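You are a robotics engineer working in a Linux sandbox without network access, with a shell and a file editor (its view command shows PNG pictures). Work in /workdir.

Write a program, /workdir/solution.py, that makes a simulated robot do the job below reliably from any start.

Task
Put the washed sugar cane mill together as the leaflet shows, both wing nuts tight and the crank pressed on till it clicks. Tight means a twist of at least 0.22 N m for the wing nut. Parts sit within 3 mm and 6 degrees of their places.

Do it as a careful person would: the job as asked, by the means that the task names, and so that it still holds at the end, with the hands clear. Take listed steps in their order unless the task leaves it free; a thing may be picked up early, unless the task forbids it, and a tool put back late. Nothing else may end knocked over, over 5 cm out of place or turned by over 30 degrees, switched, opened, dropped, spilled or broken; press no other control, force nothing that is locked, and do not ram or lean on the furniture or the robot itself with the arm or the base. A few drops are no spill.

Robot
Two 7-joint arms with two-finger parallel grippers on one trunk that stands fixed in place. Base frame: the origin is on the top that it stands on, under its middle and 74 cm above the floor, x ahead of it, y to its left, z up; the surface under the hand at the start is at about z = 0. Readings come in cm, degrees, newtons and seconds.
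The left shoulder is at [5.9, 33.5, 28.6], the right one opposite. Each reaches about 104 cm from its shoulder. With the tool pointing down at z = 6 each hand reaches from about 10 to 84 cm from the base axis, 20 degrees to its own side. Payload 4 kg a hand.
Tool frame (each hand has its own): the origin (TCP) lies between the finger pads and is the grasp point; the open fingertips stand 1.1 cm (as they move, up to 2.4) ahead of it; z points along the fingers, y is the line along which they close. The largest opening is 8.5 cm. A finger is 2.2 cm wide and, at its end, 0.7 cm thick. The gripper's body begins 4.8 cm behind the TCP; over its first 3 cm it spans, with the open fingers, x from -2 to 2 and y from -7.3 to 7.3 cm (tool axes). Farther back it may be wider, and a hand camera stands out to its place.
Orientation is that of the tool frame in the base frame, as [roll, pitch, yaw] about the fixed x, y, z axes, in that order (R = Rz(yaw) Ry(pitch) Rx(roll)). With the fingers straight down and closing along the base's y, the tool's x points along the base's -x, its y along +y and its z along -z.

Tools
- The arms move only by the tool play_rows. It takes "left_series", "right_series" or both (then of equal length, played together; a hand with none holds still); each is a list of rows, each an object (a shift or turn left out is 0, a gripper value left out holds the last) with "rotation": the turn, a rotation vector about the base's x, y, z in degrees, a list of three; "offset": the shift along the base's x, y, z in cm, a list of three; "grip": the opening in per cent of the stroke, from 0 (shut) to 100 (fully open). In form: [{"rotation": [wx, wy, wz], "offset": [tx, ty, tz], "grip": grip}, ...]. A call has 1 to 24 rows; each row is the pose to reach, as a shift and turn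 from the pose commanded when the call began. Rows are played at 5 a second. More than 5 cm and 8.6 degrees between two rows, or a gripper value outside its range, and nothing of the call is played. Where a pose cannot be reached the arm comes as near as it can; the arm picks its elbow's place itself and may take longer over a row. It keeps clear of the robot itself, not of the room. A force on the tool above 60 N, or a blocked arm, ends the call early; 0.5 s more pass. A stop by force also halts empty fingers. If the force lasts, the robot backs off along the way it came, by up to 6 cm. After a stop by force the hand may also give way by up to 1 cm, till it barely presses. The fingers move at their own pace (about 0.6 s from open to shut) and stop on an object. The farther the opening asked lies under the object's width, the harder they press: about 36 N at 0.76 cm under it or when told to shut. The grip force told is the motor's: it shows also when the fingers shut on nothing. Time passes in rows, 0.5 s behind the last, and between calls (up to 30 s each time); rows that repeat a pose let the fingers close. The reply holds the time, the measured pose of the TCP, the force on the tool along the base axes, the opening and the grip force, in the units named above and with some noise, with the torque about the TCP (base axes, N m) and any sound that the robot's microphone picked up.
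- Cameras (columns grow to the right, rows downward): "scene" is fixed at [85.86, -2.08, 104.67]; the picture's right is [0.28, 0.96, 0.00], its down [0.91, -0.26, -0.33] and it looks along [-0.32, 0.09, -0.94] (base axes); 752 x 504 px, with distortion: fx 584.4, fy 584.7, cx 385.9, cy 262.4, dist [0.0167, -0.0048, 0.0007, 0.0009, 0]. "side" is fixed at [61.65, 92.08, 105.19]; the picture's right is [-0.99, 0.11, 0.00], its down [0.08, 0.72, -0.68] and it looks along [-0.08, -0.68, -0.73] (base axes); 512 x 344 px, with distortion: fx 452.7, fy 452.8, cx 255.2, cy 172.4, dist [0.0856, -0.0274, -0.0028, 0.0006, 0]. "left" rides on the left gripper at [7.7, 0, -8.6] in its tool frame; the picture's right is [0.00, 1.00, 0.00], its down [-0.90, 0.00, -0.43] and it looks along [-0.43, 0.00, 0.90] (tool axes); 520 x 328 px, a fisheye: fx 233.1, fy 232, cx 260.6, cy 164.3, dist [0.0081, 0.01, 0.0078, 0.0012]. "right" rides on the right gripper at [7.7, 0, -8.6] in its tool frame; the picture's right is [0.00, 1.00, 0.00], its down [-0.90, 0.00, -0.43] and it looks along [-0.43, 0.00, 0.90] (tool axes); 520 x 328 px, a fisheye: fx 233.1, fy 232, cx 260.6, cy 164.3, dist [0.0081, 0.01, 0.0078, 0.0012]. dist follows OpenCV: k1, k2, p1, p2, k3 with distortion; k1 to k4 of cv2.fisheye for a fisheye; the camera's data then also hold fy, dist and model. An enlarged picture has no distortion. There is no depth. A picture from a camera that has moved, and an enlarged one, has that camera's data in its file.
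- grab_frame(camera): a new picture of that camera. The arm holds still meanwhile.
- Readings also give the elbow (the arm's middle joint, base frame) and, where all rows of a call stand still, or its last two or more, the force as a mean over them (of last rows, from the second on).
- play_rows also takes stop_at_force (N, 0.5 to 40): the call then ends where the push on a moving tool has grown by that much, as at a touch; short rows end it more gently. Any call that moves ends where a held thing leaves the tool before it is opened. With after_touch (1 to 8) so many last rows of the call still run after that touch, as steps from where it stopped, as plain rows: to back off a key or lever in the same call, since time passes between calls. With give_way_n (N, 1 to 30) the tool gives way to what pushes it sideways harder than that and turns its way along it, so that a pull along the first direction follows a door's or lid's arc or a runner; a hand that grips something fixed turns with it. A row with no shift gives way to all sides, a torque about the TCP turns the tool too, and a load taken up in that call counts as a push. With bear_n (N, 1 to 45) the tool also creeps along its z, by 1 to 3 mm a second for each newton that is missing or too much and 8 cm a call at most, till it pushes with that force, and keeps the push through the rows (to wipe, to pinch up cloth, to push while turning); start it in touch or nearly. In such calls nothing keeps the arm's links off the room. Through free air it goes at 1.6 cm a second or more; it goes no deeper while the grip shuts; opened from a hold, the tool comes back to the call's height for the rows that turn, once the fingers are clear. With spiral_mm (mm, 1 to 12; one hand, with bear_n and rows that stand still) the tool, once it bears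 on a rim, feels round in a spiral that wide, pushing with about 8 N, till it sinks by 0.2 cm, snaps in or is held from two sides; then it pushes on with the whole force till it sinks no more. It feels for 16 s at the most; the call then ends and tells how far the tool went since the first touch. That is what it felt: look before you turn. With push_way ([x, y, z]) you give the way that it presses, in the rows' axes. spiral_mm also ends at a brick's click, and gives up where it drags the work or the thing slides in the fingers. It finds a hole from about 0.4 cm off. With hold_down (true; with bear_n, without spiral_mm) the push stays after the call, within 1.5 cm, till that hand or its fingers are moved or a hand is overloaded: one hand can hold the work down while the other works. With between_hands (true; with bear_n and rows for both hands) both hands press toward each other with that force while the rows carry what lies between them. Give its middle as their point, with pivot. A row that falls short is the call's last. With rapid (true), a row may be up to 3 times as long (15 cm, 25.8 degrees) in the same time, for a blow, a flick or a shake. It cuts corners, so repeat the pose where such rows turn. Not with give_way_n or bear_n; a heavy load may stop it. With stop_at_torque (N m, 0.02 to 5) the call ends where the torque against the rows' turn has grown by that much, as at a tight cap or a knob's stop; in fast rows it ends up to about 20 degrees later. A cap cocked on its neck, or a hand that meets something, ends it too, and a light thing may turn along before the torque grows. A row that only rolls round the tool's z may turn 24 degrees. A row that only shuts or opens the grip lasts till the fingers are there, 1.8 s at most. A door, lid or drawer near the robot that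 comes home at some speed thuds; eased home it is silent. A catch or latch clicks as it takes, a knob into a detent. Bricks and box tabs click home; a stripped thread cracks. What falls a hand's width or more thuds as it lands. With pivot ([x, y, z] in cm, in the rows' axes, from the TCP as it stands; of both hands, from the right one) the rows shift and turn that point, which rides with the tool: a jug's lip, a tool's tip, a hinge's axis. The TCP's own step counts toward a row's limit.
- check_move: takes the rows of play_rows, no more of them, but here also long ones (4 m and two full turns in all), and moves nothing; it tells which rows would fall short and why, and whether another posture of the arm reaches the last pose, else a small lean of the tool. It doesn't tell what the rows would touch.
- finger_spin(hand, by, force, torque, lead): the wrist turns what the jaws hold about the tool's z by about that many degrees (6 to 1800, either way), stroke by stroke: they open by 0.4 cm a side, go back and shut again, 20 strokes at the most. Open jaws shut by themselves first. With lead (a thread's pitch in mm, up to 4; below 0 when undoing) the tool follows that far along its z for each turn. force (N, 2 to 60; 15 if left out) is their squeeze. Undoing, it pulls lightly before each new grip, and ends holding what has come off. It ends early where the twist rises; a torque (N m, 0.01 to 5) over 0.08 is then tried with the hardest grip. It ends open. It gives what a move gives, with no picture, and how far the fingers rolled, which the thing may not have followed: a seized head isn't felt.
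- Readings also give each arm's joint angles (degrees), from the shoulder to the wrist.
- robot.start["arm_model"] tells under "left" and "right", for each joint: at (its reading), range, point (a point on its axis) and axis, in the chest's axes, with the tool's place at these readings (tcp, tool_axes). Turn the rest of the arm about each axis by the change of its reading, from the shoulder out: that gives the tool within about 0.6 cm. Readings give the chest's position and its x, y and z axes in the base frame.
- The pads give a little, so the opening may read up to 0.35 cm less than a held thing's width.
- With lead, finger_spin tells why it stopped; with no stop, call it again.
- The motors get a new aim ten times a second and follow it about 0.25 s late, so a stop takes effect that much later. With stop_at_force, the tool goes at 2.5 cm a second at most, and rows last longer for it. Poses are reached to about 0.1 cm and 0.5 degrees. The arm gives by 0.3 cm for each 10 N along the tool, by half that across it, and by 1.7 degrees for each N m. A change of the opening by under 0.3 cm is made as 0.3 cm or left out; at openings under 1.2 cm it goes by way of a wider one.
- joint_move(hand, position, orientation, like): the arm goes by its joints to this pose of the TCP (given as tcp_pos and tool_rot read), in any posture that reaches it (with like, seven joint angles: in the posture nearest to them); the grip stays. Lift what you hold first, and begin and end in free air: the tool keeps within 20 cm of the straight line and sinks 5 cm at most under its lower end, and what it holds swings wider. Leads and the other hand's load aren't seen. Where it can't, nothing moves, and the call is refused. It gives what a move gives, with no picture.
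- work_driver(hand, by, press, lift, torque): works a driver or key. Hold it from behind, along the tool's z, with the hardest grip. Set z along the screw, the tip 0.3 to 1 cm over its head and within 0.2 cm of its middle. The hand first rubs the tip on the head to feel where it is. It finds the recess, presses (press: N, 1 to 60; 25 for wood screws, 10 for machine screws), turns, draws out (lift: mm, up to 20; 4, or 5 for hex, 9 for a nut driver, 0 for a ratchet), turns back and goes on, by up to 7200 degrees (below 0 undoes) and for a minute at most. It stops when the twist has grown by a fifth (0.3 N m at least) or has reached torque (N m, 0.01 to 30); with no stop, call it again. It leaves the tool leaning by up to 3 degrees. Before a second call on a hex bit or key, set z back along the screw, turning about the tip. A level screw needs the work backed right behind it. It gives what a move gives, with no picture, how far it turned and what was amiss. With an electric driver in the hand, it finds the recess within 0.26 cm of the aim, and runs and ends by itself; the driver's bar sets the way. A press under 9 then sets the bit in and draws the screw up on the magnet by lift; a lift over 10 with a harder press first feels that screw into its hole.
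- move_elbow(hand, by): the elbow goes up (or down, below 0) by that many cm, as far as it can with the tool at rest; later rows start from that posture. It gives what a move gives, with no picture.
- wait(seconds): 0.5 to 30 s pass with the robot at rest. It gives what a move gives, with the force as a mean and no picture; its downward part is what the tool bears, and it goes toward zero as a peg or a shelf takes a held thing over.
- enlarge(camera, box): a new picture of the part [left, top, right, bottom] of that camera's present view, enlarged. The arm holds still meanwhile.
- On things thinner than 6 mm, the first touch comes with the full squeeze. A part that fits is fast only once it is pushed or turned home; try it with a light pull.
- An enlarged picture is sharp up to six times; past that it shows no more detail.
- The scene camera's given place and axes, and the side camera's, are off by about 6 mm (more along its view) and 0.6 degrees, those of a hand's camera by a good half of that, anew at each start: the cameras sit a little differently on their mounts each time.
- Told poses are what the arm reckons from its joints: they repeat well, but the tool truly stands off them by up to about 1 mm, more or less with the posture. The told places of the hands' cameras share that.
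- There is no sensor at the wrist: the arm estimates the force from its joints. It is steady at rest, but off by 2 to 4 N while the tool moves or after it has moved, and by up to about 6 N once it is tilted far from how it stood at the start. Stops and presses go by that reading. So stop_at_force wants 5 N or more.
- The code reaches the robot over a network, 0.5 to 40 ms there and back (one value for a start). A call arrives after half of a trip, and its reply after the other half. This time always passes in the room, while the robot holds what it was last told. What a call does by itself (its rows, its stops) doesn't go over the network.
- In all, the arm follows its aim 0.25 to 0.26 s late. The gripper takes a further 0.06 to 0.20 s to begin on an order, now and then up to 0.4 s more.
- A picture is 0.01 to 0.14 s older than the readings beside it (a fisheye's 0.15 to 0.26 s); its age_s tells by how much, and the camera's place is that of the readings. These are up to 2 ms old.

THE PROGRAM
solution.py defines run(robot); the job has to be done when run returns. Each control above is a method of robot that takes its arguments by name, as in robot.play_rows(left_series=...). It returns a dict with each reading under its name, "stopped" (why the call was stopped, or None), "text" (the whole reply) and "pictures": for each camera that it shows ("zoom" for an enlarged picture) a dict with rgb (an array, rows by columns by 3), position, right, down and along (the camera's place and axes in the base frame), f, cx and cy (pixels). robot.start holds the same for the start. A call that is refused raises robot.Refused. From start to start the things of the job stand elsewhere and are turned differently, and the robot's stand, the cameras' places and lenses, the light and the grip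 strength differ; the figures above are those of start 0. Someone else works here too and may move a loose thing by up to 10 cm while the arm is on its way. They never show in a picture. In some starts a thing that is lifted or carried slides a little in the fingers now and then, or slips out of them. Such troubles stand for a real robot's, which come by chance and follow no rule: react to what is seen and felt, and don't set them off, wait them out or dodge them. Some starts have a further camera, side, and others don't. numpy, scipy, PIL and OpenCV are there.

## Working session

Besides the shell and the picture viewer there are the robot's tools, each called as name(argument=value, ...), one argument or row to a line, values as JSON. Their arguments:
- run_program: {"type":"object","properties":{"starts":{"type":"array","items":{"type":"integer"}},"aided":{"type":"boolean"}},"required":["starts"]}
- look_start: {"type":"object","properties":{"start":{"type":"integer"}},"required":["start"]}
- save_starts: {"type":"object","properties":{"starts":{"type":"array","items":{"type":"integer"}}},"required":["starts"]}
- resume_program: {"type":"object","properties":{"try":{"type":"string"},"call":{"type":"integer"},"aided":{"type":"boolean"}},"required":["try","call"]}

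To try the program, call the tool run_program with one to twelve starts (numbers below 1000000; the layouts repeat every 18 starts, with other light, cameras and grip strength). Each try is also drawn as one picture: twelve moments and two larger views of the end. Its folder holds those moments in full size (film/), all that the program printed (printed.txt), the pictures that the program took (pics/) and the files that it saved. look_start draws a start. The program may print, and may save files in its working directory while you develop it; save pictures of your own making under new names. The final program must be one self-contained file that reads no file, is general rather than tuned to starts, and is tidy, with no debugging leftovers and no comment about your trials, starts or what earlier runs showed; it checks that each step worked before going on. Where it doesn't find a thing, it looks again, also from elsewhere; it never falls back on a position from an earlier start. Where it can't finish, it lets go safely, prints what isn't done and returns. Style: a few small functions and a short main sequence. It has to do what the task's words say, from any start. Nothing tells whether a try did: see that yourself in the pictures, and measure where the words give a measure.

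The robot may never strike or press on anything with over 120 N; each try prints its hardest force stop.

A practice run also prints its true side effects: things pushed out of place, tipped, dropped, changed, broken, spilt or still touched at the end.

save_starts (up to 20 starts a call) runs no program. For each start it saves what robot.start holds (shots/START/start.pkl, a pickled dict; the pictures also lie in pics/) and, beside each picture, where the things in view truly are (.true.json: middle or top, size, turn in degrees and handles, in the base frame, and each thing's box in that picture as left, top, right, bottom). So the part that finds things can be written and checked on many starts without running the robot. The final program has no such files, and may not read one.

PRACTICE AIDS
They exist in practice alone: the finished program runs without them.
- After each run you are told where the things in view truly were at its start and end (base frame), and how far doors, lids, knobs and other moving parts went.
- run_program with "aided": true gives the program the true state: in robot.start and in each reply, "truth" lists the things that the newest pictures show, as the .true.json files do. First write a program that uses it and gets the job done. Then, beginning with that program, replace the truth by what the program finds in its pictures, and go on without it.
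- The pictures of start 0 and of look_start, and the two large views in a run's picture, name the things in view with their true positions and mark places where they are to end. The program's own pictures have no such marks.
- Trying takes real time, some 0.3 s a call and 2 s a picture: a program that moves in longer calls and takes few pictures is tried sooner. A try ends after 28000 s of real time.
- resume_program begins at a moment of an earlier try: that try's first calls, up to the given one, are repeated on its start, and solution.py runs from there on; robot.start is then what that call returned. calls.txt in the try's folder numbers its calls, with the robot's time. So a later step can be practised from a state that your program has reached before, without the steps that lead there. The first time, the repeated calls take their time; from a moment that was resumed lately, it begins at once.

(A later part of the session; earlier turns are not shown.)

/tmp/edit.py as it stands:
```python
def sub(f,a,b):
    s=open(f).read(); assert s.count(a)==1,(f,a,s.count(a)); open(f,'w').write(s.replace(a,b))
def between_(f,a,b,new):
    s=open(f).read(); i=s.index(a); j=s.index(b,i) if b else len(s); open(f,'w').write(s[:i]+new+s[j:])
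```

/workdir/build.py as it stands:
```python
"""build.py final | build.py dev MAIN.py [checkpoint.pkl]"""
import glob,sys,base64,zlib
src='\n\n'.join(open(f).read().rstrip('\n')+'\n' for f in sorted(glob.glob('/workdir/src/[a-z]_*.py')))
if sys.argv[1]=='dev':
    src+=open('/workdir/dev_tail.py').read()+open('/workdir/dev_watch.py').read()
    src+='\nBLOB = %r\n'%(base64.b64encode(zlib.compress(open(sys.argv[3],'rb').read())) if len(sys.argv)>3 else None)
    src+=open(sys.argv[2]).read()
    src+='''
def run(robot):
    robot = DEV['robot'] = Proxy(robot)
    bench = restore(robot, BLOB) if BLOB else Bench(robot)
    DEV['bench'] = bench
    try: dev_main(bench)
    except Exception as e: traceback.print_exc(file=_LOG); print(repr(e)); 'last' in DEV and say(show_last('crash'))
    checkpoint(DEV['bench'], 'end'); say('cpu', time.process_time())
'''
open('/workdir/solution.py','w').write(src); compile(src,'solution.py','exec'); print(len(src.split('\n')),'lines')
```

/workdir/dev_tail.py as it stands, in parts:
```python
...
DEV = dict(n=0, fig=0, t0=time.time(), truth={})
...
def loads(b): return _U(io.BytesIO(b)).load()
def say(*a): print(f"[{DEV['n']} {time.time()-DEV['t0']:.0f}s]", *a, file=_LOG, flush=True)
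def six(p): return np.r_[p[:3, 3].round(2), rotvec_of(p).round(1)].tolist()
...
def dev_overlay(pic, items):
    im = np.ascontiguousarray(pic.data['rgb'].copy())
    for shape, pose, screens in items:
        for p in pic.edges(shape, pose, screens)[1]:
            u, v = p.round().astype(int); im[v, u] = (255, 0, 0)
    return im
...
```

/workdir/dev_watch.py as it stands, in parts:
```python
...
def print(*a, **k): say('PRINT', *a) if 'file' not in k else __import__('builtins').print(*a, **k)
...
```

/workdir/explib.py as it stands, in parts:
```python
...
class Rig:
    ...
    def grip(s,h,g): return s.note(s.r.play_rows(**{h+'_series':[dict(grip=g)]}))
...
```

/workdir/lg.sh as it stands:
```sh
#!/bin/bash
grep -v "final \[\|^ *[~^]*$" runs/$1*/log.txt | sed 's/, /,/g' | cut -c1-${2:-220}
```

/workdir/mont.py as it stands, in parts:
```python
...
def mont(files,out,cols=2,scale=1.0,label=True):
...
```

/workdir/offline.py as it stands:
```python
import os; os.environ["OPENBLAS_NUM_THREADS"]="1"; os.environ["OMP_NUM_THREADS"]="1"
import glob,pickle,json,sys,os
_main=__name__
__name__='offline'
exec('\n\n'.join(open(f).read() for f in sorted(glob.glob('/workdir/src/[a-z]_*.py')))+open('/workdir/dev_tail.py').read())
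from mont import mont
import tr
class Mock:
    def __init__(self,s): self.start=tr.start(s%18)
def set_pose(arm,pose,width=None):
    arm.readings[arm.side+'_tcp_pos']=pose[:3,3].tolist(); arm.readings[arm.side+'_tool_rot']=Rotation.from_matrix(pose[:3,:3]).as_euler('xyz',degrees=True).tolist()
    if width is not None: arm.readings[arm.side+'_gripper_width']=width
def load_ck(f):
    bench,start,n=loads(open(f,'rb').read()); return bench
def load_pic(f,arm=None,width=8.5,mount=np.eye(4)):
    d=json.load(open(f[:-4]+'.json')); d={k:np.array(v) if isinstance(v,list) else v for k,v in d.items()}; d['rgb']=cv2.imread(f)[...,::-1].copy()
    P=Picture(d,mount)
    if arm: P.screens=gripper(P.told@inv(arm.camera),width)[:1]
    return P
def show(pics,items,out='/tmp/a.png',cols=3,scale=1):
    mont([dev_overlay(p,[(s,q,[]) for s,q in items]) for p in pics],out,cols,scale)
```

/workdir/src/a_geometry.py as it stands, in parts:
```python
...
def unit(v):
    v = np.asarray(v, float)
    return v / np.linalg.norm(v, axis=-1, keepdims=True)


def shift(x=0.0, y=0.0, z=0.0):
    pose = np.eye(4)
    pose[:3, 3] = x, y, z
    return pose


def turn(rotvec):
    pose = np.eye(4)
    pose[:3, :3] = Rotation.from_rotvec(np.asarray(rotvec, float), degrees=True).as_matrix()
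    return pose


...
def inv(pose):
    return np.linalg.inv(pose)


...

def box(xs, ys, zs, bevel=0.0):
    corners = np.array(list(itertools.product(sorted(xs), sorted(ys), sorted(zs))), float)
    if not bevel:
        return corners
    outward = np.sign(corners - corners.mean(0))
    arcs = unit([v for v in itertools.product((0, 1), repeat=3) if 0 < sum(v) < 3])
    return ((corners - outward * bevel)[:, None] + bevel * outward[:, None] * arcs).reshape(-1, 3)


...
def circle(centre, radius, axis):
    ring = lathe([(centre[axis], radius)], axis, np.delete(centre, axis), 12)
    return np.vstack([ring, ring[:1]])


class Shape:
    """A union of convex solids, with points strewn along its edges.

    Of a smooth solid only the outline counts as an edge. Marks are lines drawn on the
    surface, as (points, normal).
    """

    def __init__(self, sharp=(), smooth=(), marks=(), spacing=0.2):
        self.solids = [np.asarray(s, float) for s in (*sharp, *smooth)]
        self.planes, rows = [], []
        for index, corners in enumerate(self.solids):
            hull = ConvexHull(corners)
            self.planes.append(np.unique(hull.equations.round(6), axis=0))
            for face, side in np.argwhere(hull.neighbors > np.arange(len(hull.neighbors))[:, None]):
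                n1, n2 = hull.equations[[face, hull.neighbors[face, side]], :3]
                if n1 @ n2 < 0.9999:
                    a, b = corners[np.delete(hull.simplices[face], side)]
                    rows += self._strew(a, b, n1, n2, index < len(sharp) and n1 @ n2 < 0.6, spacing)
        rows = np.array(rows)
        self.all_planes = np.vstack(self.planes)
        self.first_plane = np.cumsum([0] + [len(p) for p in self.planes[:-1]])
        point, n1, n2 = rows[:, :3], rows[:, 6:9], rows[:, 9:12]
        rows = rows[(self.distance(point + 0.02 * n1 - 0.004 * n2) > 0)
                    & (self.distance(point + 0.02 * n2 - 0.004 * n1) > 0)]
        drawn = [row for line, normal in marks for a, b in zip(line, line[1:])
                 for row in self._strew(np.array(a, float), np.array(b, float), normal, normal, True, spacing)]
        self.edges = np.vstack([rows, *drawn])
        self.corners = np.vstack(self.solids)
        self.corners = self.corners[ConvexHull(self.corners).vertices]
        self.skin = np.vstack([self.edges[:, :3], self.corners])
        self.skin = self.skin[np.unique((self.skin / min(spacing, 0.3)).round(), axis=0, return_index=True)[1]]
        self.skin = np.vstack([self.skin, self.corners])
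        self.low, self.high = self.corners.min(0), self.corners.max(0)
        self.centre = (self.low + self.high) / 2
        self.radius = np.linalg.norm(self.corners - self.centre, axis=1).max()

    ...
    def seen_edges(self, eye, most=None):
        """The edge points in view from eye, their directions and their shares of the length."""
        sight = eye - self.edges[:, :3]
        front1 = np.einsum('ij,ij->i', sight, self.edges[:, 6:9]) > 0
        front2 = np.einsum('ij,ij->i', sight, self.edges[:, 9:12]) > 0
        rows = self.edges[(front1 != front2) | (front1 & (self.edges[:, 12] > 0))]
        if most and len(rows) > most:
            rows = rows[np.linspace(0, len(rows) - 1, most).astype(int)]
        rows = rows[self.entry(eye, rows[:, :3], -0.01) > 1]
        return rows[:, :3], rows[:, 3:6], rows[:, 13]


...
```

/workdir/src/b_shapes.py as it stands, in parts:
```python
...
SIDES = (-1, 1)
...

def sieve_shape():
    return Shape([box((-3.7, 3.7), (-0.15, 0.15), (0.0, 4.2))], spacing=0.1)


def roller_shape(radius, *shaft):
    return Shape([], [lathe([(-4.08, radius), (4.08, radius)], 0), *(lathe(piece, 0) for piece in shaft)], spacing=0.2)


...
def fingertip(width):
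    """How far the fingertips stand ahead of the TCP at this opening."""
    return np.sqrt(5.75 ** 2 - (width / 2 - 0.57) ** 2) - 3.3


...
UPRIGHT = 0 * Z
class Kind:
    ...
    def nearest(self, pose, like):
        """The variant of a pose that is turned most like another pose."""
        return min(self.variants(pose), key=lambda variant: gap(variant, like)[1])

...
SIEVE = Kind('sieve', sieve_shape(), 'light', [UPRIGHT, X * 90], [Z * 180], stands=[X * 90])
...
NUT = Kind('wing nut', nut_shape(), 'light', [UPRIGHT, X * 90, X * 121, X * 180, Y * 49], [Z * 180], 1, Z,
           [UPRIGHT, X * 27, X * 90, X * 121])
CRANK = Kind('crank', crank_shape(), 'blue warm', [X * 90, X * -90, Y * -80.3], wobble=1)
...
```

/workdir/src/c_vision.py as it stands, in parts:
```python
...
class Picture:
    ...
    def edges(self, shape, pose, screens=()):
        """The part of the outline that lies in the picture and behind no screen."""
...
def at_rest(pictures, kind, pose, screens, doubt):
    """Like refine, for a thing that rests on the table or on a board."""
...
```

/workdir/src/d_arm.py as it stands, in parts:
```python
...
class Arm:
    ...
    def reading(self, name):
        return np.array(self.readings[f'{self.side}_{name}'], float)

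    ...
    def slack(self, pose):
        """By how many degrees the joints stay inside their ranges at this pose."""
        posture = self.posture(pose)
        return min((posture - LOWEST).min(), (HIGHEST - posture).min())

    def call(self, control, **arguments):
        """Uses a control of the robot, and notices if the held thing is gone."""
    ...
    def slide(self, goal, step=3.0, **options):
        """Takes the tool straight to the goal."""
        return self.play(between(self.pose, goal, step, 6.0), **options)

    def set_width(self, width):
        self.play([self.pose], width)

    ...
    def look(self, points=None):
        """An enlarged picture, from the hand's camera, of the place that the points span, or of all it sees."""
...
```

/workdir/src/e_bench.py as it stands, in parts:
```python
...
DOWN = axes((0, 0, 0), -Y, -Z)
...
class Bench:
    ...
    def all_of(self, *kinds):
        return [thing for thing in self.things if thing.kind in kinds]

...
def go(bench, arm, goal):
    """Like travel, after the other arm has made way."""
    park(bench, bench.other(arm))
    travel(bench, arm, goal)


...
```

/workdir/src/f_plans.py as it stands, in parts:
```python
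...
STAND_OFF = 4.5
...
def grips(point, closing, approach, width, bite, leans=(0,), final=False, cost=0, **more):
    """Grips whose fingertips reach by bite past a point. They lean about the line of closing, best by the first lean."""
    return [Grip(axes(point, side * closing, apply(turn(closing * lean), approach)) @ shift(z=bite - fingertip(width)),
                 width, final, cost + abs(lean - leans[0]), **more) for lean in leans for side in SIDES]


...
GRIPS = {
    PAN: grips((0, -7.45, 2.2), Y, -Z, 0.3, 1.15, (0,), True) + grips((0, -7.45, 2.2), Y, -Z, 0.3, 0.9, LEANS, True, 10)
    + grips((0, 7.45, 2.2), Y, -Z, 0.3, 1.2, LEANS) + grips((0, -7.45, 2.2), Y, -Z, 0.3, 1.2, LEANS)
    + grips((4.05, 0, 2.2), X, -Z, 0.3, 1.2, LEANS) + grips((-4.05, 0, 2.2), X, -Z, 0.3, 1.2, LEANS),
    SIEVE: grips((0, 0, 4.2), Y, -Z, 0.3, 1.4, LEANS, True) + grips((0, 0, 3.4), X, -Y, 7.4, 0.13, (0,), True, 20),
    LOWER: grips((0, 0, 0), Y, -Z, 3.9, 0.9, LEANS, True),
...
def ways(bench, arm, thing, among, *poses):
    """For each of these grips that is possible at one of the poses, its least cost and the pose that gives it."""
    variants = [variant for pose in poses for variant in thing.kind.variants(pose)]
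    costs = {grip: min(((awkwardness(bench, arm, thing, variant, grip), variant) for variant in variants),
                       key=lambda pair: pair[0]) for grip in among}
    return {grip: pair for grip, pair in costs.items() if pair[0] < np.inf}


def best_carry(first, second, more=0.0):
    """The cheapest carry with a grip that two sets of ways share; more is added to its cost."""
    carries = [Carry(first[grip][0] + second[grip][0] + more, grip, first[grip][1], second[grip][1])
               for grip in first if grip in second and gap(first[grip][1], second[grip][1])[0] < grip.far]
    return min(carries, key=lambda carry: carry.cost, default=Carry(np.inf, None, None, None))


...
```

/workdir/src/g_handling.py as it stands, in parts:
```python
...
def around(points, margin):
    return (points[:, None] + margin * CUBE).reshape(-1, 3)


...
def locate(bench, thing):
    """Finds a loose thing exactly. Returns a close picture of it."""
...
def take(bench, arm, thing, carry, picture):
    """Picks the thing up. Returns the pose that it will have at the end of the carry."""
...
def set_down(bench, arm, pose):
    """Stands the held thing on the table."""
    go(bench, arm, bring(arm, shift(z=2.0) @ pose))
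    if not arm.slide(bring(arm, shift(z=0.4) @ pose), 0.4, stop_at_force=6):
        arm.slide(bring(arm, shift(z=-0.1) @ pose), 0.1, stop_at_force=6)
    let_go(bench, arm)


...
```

View /tmp/a.png

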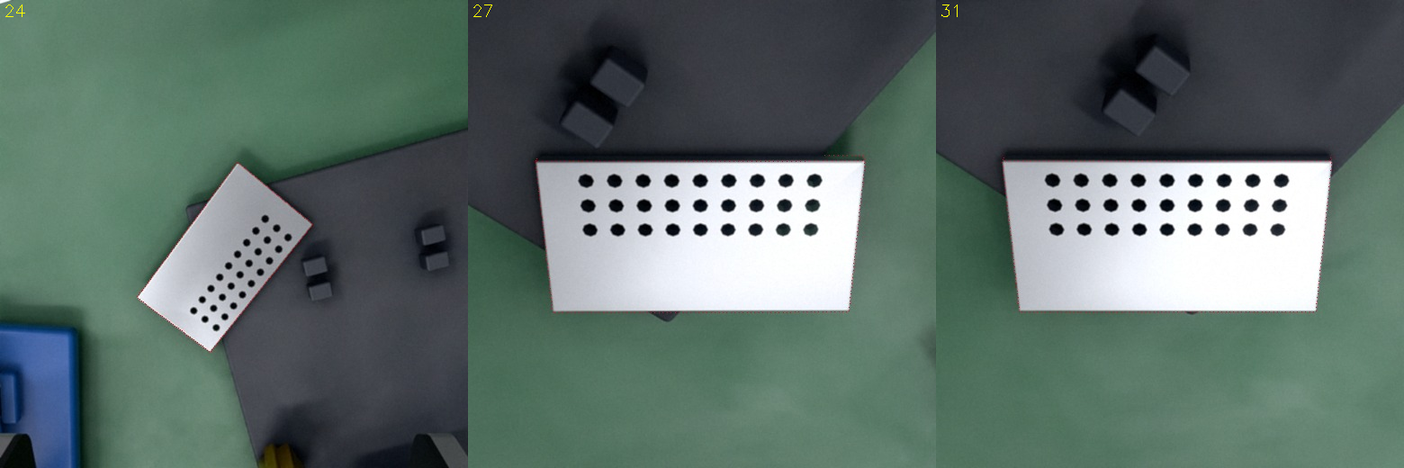

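```bash
cd /workdir && python3 - <<'E'
exec(open('/tmp/edit.py').read())
sub('src/b_shapes.py',"[UPRIGHT, X * 27, X * 90, X * 121])","[UPRIGHT, X * 27, X * 90])")
between_('src/b_shapes.py',"def sieve_shape","def roller_shape",'''def sieve_shape():
    holes = [(circle((x, side * 0.15, z), 0.17, 1), side * Y)
             for x in np.linspace(-2.75, 2.75, 9) for z in (0.55, 1.23, 1.91) for side in SIDES]
    return Shape([box((-3.7, 3.7), (-0.15, 0.15), (0.0, 4.2))], marks=holes, spacing=0.1)


''')
E
cat > /tmp/t.py <<'E'
exec(open('/workdir/offline.py').read())
ims=[]
for k in (27,31):
    pics,shape,pose,spread,screens,doubt,pivot,r=loads(open(f'runs/034_start54/f{k:03d}.pkl','rb').read())
    for flip in (np.eye(4),shift(z=2.1)@turn(Y*180)@shift(z=-2.1)):
        p,s=at_rest(pics,SIEVE,r[0]@flip,screens,0.3); print(s,six(inv(r[0]@flip)@p)); ims.append(dev_overlay(pics[0],[(SIEVE.shape,p,[])])[140:380])
mont(ims,'/tmp/a.png',2,1.3)
E
python3 /tmp/t.py
```

```text
0.3542455610949642 [-0.0, -0.01, -0.01, -0.0, 0.0, -0.0]
0.48797377538664055 [-0.0, -0.01, -0.04, 0.0, 0.0, 0.0]
0.37571831985237814 [0.0, -0.0, -0.0, -0.0, -0.0, -0.0]
0.5033450912486185 [0.0, -0.0, -0.04, 0.0, -0.1, 0.0]
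```

View /tmp/a.png

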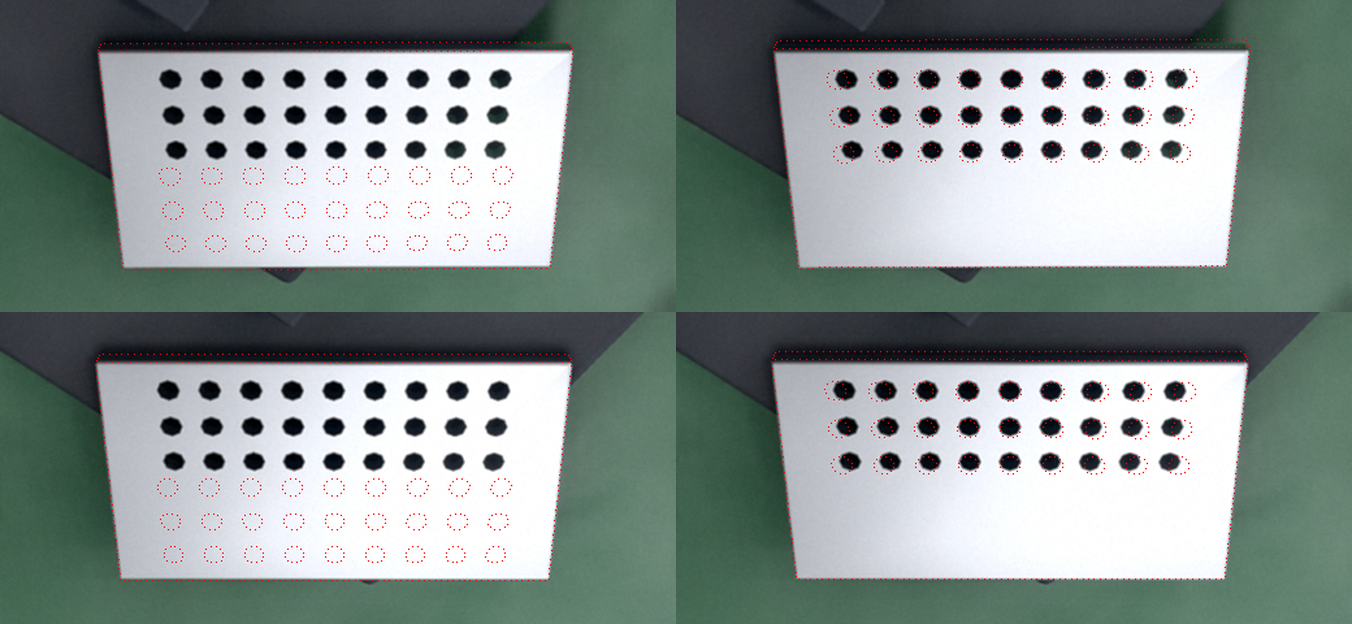

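```bash
cd /workdir && python3 - <<'E'
exec(open('/tmp/edit.py').read())
between_('src/b_shapes.py',"def sieve_shape","def roller_shape",'''def sieve_shape():
    """Its lowest row of holes tells which way is down."""
    holes = [(circle((x, side * 0.15, 0.55), 0.17, 1), side * Y) for x in np.linspace(-2.6, 2.6, 9) for side in SIDES]
    return Shape([box((-3.7, 3.7), (-0.15, 0.15), (0.0, 4.2))], marks=holes, spacing=0.1)


''')
f='src/a_geometry.py'
sub(f,"    surface, as (points, normal).\n","    surface, as (points, normal); they count only when seen from the front.\n")
sub(f,"normal, normal, True, spacing)]","normal, normal, MARK, spacing)]")
sub(f,"def box(xs","MARK = 2\n\n\ndef box(xs")
between_(f,"        sight = eye - self.edges","        rows = self.edges[(front1","""        sight, least = unit(eye - self.edges[:, :3]), 0.6 * (self.edges[:, 12] == MARK)
        front1 = np.einsum('ij,ij->i', sight, self.edges[:, 6:9]) > least
        front2 = np.einsum('ij,ij->i', sight, self.edges[:, 9:12]) > least
""")
E
python3 /tmp/t.py
cat > m_pinch.py <<'E'
def dev_main(bench):
    arm=bench.right; s=bench.all_of(SIEVE)[0]; DEV['n']=145
    s.pose=shift(63.8,-7.6,0.8)@turn(Z*172)@SIEVE.rests[1]
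    pic=locate(bench,s)
    g=grips((0,0,2.1),Z,-Y,4.2,0.2)
    w=ways(bench,arm,s,g,s.pose); grip=min(w,key=lambda k:w[k][0])
    end=shift(52,-41,0)@turn(Z*90)@SIEVE.rests[1]
    carry=best_carry(w,ways(bench,arm,s,g,end)); take(bench,arm,s,carry,pic); set_down(bench,arm,carry.end)
    grip0=GRIPS[SIEVE][10:12]
    for extra,opening in ((0.15,8.4),(0.3,8.4),(0.15,7.9),(0.0,7.9),(0.45,8.4)):
        pic=locate(bench,s); w=ways(bench,arm,s,grip0,s.pose); grip=min(w,key=lambda k:w[k][0])
        tool=w[grip][1]@grip.pose
        arm.set_width(opening); go(bench,arm,tool@shift(z=-STAND_OFF))
        s.pose,share=at_rest([arm.look(around(s.corners,0.7))],SIEVE,s.pose,[],0.4)
        tool=SIEVE.nearest(s.pose,w[grip][1])@grip.pose; tool[2,3]=fingertip(7.4)-extra
        arm.slide(tool@shift(z=-1)); arm.call('wait',seconds=1); f0=arm.reading('wrist_force')
        arm.slide(tool,0.3); arm.call('wait',seconds=1); f1=arm.reading('wrist_force')-f0; z1=arm.pose[2,3]; w1=arm.width
        arm.set_width(0); arm.call('wait',seconds=1); f2=arm.reading('wrist_force')-f0; z2=arm.pose[2,3]; w2=arm.width
        say('PRINT',extra,opening,'goal',round(tool[2,3],2),'open',z1,w1,f1.round(1),'shut',z2,w2,f2.round(1))
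        arm.slide(shift(z=8)@tool,1); w3=arm.width
        up=shift(z=14)@tool@turn(Y*(85 if (tool@turn(Y*85))[0,2]>0 else -85))
        try:
            if w3>7 and arm.slack(up)>0: arm.slide(up); arm.call('wait',seconds=5); say('PRINT    turned',arm.width); arm.slide(shift(z=8)@tool)
        except Trouble as e: say(e)
        say('PRINT    lifted',w3,arm.width)
        arm.slide(shift(z=0.5)@tool,1); arm.set_width(8.4); arm.slide(shift(z=5)@tool)
    for width in (8.5,7.5,6,4,2,0.3):
        arm.set_width(width); p=shift(45,-52,fingertip(width)+1)@DOWN; go(bench,arm,p); arm.call('wait',seconds=1); f0=arm.reading('wrist_force')[2]; out=[]
        for d in (1.0,1.15,1.3):
            arm.slide(shift(z=-d)@p,0.2); arm.call('wait',seconds=1); out.append((round(arm.pose[2,3]-fingertip(arm.width),2),round(arm.reading('wrist_force')[2]-f0,1)))
        say('PRINT touch',arm.width,np.array(out).tolist()); arm.slide(p)
E
python3 build.py dev m_pinch.py runs/034_start54/ck_0102_pan.pkl
```

```text
0.547279751567935 [-0.0, -0.01, -0.01, -0.0, 0.0, -0.0]
0.7449470056971673 [-0.0, -0.01, -0.04, 0.0, 0.0, 0.0]
0.5865284407737025 [0.0, -0.0, -0.0, -0.0, -0.0, -0.0]
0.7759997014443416 [0.0, -0.0, -0.04, 0.0, -0.0, 0.0]
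1950 lines
```

resume_program(
  try="034_start54",
  call=145,
  aided=true,
)

```text
start 54: the program ran to its end; ended at 252 s after 15 calls; force stops 0; side effects: none; picture: runs/035_start54/film.png
truly, at the start (base frame, cm): blue mill frame middle [46.1, -0.7, 7.6], turned 117.0 degrees; juice pan middle [74.0, -26.2, 1.9], turned -133.0 degrees; sieve plate middle [67.2, -13.4, 2.9], turned 135.0 degrees; grooved lower roller middle [24.7, 13.7, 2.8], turned -132.0 degrees; fluted drive roller middle [18.7, 9.0, 2.8], turned -131.0 degrees; brass bearing block middle [74.7, -16.9, 2.4], turned 35.0 degrees; brass bearing block middle [56.5, -15.2, 2.4], turned 155.0 degrees; blue top plate middle [54.3, -25.0, 1.6], turned 46.0 degrees; wing nut middle [25.3, 28.7, 1.6], turned 44.0 degrees; wing nut middle [30.7, 30.6, 1.6], turned 38.0 degrees; mill crank middle [34.7, 20.3, 2.1], turned -131.0 degrees; cane mill leaflet middle [22.2, -19.2, 13.3], turned 131.0 degrees; long dark parts board middle [26.2, 17.0, 0.8], turned 139.0 degrees; wide dark parts board middle [65.8, -22.6, 0.9], turned 135.0 degrees
truly, at the end (base frame, cm): blue mill frame middle [46.1, -0.7, 7.6], turned 117.0 degrees; juice pan middle [46.4, -0.6, 2.5], turned 117.0 degrees; sieve plate middle [65.6, -19.0, 1.0], turned 146.0 degrees; grooved lower roller middle [24.7, 13.7, 2.8], turned -132.0 degrees; fluted drive roller middle [18.7, 9.0, 2.8], turned -131.0 degrees; brass bearing block middle [74.7, -16.9, 2.4], turned 35.0 degrees; brass bearing block middle [56.5, -15.2, 2.4], turned 155.0 degrees; blue top plate middle [54.3, -25.0, 1.6], turned 46.0 degrees; wing nut middle [25.3, 28.7, 1.6], turned 44.0 degrees; wing nut middle [30.7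, 30.6, 1.6], turned 38.0 degrees; mill crank middle [34.7, 20.3, 2.1], turned -131.0 degrees; wide dark parts board middle [65.8, -22.6, 0.9], turned 135.0 degrees; cane mill leaflet middle [22.2, -19.2, 13.3], turned 131.0 degrees
truly, parts that move: brown carton left wall turns from 90 (shut) to 0 (open) degrees: 2 at the start, 2 to 2 on the way, 2 at the end
```

```bash
cd /workdir && ./lg.sh 035_start54 200 | grep -v genexpr | head -30;  ./lg.sh 034_start54 200 | awk -F'[][ ]' '$2>=184 && $2<=186'; ls runs/035_start54 | grep jpg
```

```text
[150 111s] sightings sieve [(2.78,0.87),(2.78,0.87),(2.78,0.87),(2.43,0.69),(2.43,0.69),(0.02,0.33)] err [-0.03,0.08,-0.05] yaw 172.2/172.0 tilt 90.0/90 (call 150)
[155 115s]    grasp ['sieve'] moved [-0.01,-0.03,-0.01,-0.0,-0.0,-0.0] share 0.73 fig 4 err [-0.03,0.03,-0.09] yaw 172.1/172.0 tilt 90.0/90 (call 155)
[158 118s]    shut to 4.21 [-1.4,0.0,3.7]
[159 119s] taken sieve width 4.21 force 36.3 [-1.3,-0.6,-0.7] in hand [0.0,0.0,0.0,-0.0,0.0,0.0]
[160 121s]     play_rows heard: thud stopped in row 12 (right hand): the held thing left the tool; the commanded pose is now the measured one
Traceback (most recent call last):
  File "solution.py",line 1947,in run
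    try: dev_main(bench)
  File "solution.py",line 1918,in dev_main
    carry=best_carry(w,ways(bench,arm,s,g,end)); take(bench,arm,s,carry,pic); set_down(bench,arm,carry.end)
  File "solution.py",line 1426,in set_down
    go(bench,arm,bring(arm,shift(z=2.0) @ pose))
  File "solution.py",line 968,in go
    travel(bench,arm,goal)
  File "solution.py",line 961,in travel
    if arm.play(part,rapid=not arm.held) or gap(arm.pose,part[-1])[0] > 1.5:
  File "solution.py",line 799,in play
    stopped = self.call('play_rows',**{f'{self.side}_series': rows},**options)['stopped']
  File "solution.py",line 1906,in _c
    r = _call(self,control,**k); _track(control); return r
  File "solution.py",line 786,in call
    raise Trouble(f'the {lost.kind.name} has left the fingers')
<run_path>.Trouble: the sieve has left the fingers
[160 121s] PRINT Trouble('the sieve has left the fingers')
[160 121s] [0.73]
[160 121s] CHECKPOINT end
[160 121s] cpu 3.189348272
[184 303s]    shut to 4.21 [-1.1,-0.8,2.2]
[185 304s] taken sieve width 4.21 force 35.4 [-0.7,-0.5,-1.6] in hand [-0.0,0.0,0.0,-0.0,-0.0,0.0]
[186 306s]     play_rows heard: thud stopped in row 13 (right hand): the held thing left the tool; the commanded pose is now the measured one
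[186 306s] PRINT fit_part: the sieve has left the fingers
[186 306s] PRINT GIVEN UP sieve fit_part has failed 4 times
[186 306s] CHECKPOINT lost
d0150_001_inspect.jpg
d0155_002_<genexpr>.jpg
d0155_003_<genexpr>.jpg
d0155_004_grasp.jpg
d0160_005_crash.jpg
```

```bash
cd /workdir && python3 - <<'E'
exec(open('/tmp/edit.py').read())
between_('m_pinch.py',"    pic=locate(bench,s)\n    g=","    grip0=","""    g=grips((0,0,2.1),Z,-Y,4.2,0.2)
    for _ in range(3):
      try:
        pic=locate(bench,s)
        w=ways(bench,arm,s,g,s.pose); grip=min(w,key=lambda k:w[k][0])
        end=shift(52,-41,0)@turn(Z*90)@SIEVE.rests[1]
        carry=best_carry(w,ways(bench,arm,s,g,end)); take(bench,arm,s,carry,pic); set_down(bench,arm,carry.end); break
      except Trouble as e: say('PRINT',e)
""")
E
python3 build.py dev m_pinch.py runs/034_start54/ck_0102_pan.pkl
```

```text
1953 lines
```

resume_program(
  try="034_start54",
  call=145,
  aided=true,
)

```text
start 54: the program ran to its end; ended at 496 s after 226 calls; force stops 0; side effects: none; picture: runs/036_start54/film.png
truly, at the start (base frame, cm): blue mill frame middle [46.1, -0.7, 7.6], turned 117.0 degrees; juice pan middle [74.0, -26.2, 1.9], turned -133.0 degrees; sieve plate middle [67.2, -13.4, 2.9], turned 135.0 degrees; grooved lower roller middle [24.7, 13.7, 2.8], turned -132.0 degrees; fluted drive roller middle [18.7, 9.0, 2.8], turned -131.0 degrees; brass bearing block middle [74.7, -16.9, 2.4], turned 35.0 degrees; brass bearing block middle [56.5, -15.2, 2.4], turned 155.0 degrees; blue top plate middle [54.3, -25.0, 1.6], turned 46.0 degrees; wing nut middle [25.3, 28.7, 1.6], turned 44.0 degrees; wing nut middle [30.7, 30.6, 1.6], turned 38.0 degrees; mill crank middle [34.7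, 20.3, 2.1], turned -131.0 degrees; cane mill leaflet middle [22.2, -19.2, 13.3], turned 131.0 degrees; long dark parts board middle [26.2, 17.0, 0.8], turned 139.0 degrees; wide dark parts board middle [65.8, -22.6, 0.9], turned 135.0 degrees
truly, at the end (base frame, cm): blue mill frame middle [46.1, -0.7, 7.6], turned 117.0 degrees; juice pan middle [46.4, -0.6, 2.5], turned 117.0 degrees; sieve plate middle [51.5, -41.2, 0.2], turned 90.0 degrees; grooved lower roller middle [24.7, 13.7, 2.8], turned -132.0 degrees; fluted drive roller middle [18.7, 9.0, 2.8], turned -131.0 degrees; brass bearing block middle [74.7, -16.9, 2.4], turned 35.0 degrees; brass bearing block middle [56.5, -15.2, 2.4], turned 155.0 degrees; blue top plate middle [54.3, -25.0, 1.6], turned 46.0 degrees; wing nut middle [25.3, 28.7, 1.6], turned 44.0 degrees; wing nut middle [30.7, 30.6, 1.6], turned 38.0 degrees; mill crank middle [34.7, 20.3, 2.1], turned -131.0 degrees; brown carton front top flap middle [48.5, -54.7, -25.3], turned to 0.0 degrees (shut 90.0, open 0.0); brown carton left top flap middle [51.3, -56.9, -24.6], turned to 0.0 degrees (shut 90.0, open 0.0); brown carton left wall middle [57.6, -50.6, -24.6], turned to 2.0 degrees (shut 90.0, open 0.0); wide dark parts board middle [65.8, -22.6, 0.9], turned 135.0 degrees; cane mill leaflet middle [22.2, -19.2, 13.3], turned 131.0 degrees
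truly, parts that move: brown carton left wall turns from 90 (shut) to 0 (open) degrees: 2 at the start, 2 to 2 on the way, 2 at the end; brown carton front top flap turns from 90 (shut) to 0 (open) degrees: 0 at the start, 0 to 0 on the way, 0 at the end; brown carton left top flap turns from 90 (shut) to 0 (open) degrees: 0 at the start, 0 to 0 on the way, 0 at the end
```

```bash
cd /workdir && ./lg.sh 036_start54 200 | grep "PRINT\|thud" | head -30
```

```text
[160 11s] PRINT the sieve has left the fingers
[221 46s] PRINT 0.15 8.4 goal 1.37 open 1.41 8.51 [-0.6  0.1 -0.2] shut 1.47 7.43 [-1.6  0.2  1.9]
[222 48s] PRINT    lifted 7.43 7.43
[241 57s] PRINT 0.3 8.4 goal 1.22 open 1.27 8.44 [-0.4  0.1  0.6] shut 1.46 7.43 [-1.5  0.7  3.6]
[242 59s] PRINT    lifted 7.43 7.43
[261 69s] PRINT 0.15 7.9 goal 1.37 open 1.41 7.96 [-1.5 -0.9  0.1] shut 1.49 7.43 [-0.6 -1.9  1.2]
[262 70s] PRINT    lifted 7.43 7.43
[281 80s] PRINT 0.0 7.9 goal 1.52 open 1.47 7.96 [-0.8 -0.3 -0.8] shut 1.49 7.43 [-0.6 -0.4 -0.5]
[282 81s] PRINT    lifted 7.43 7.43
[301 90s] PRINT 0.45 8.4 goal 1.07 open 1.1 8.44 [-0.2 -0.8  0.5] shut 1.48 7.43 [-1.7 -1.9  7.6]
[302 91s] PRINT    lifted 7.43 7.43
[315 96s] PRINT touch 8.51 [[-0.07,-0.2],[-0.05,3.0],[-0.09,7.9]]
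[326 100s] PRINT touch 7.59 [[0.03,-0.4],[-0.07,0.1],[-0.08,4.4]]
[337 104s] PRINT touch 6.07 [[0.07,0.4],[-0.07,3.5],[-0.08,7.5]]
[348 109s] PRINT touch 4.07 [[0.07,1.4],[-0.06,3.8],[-0.07,7.8]]
[359 113s] PRINT touch 2.05 [[0.01,1.7],[-0.06,4.7],[-0.07,9.0]]
[370 118s] PRINT touch 0.28 [[0.03,1.6],[-0.05,4.7],[-0.05,10.2]]
```

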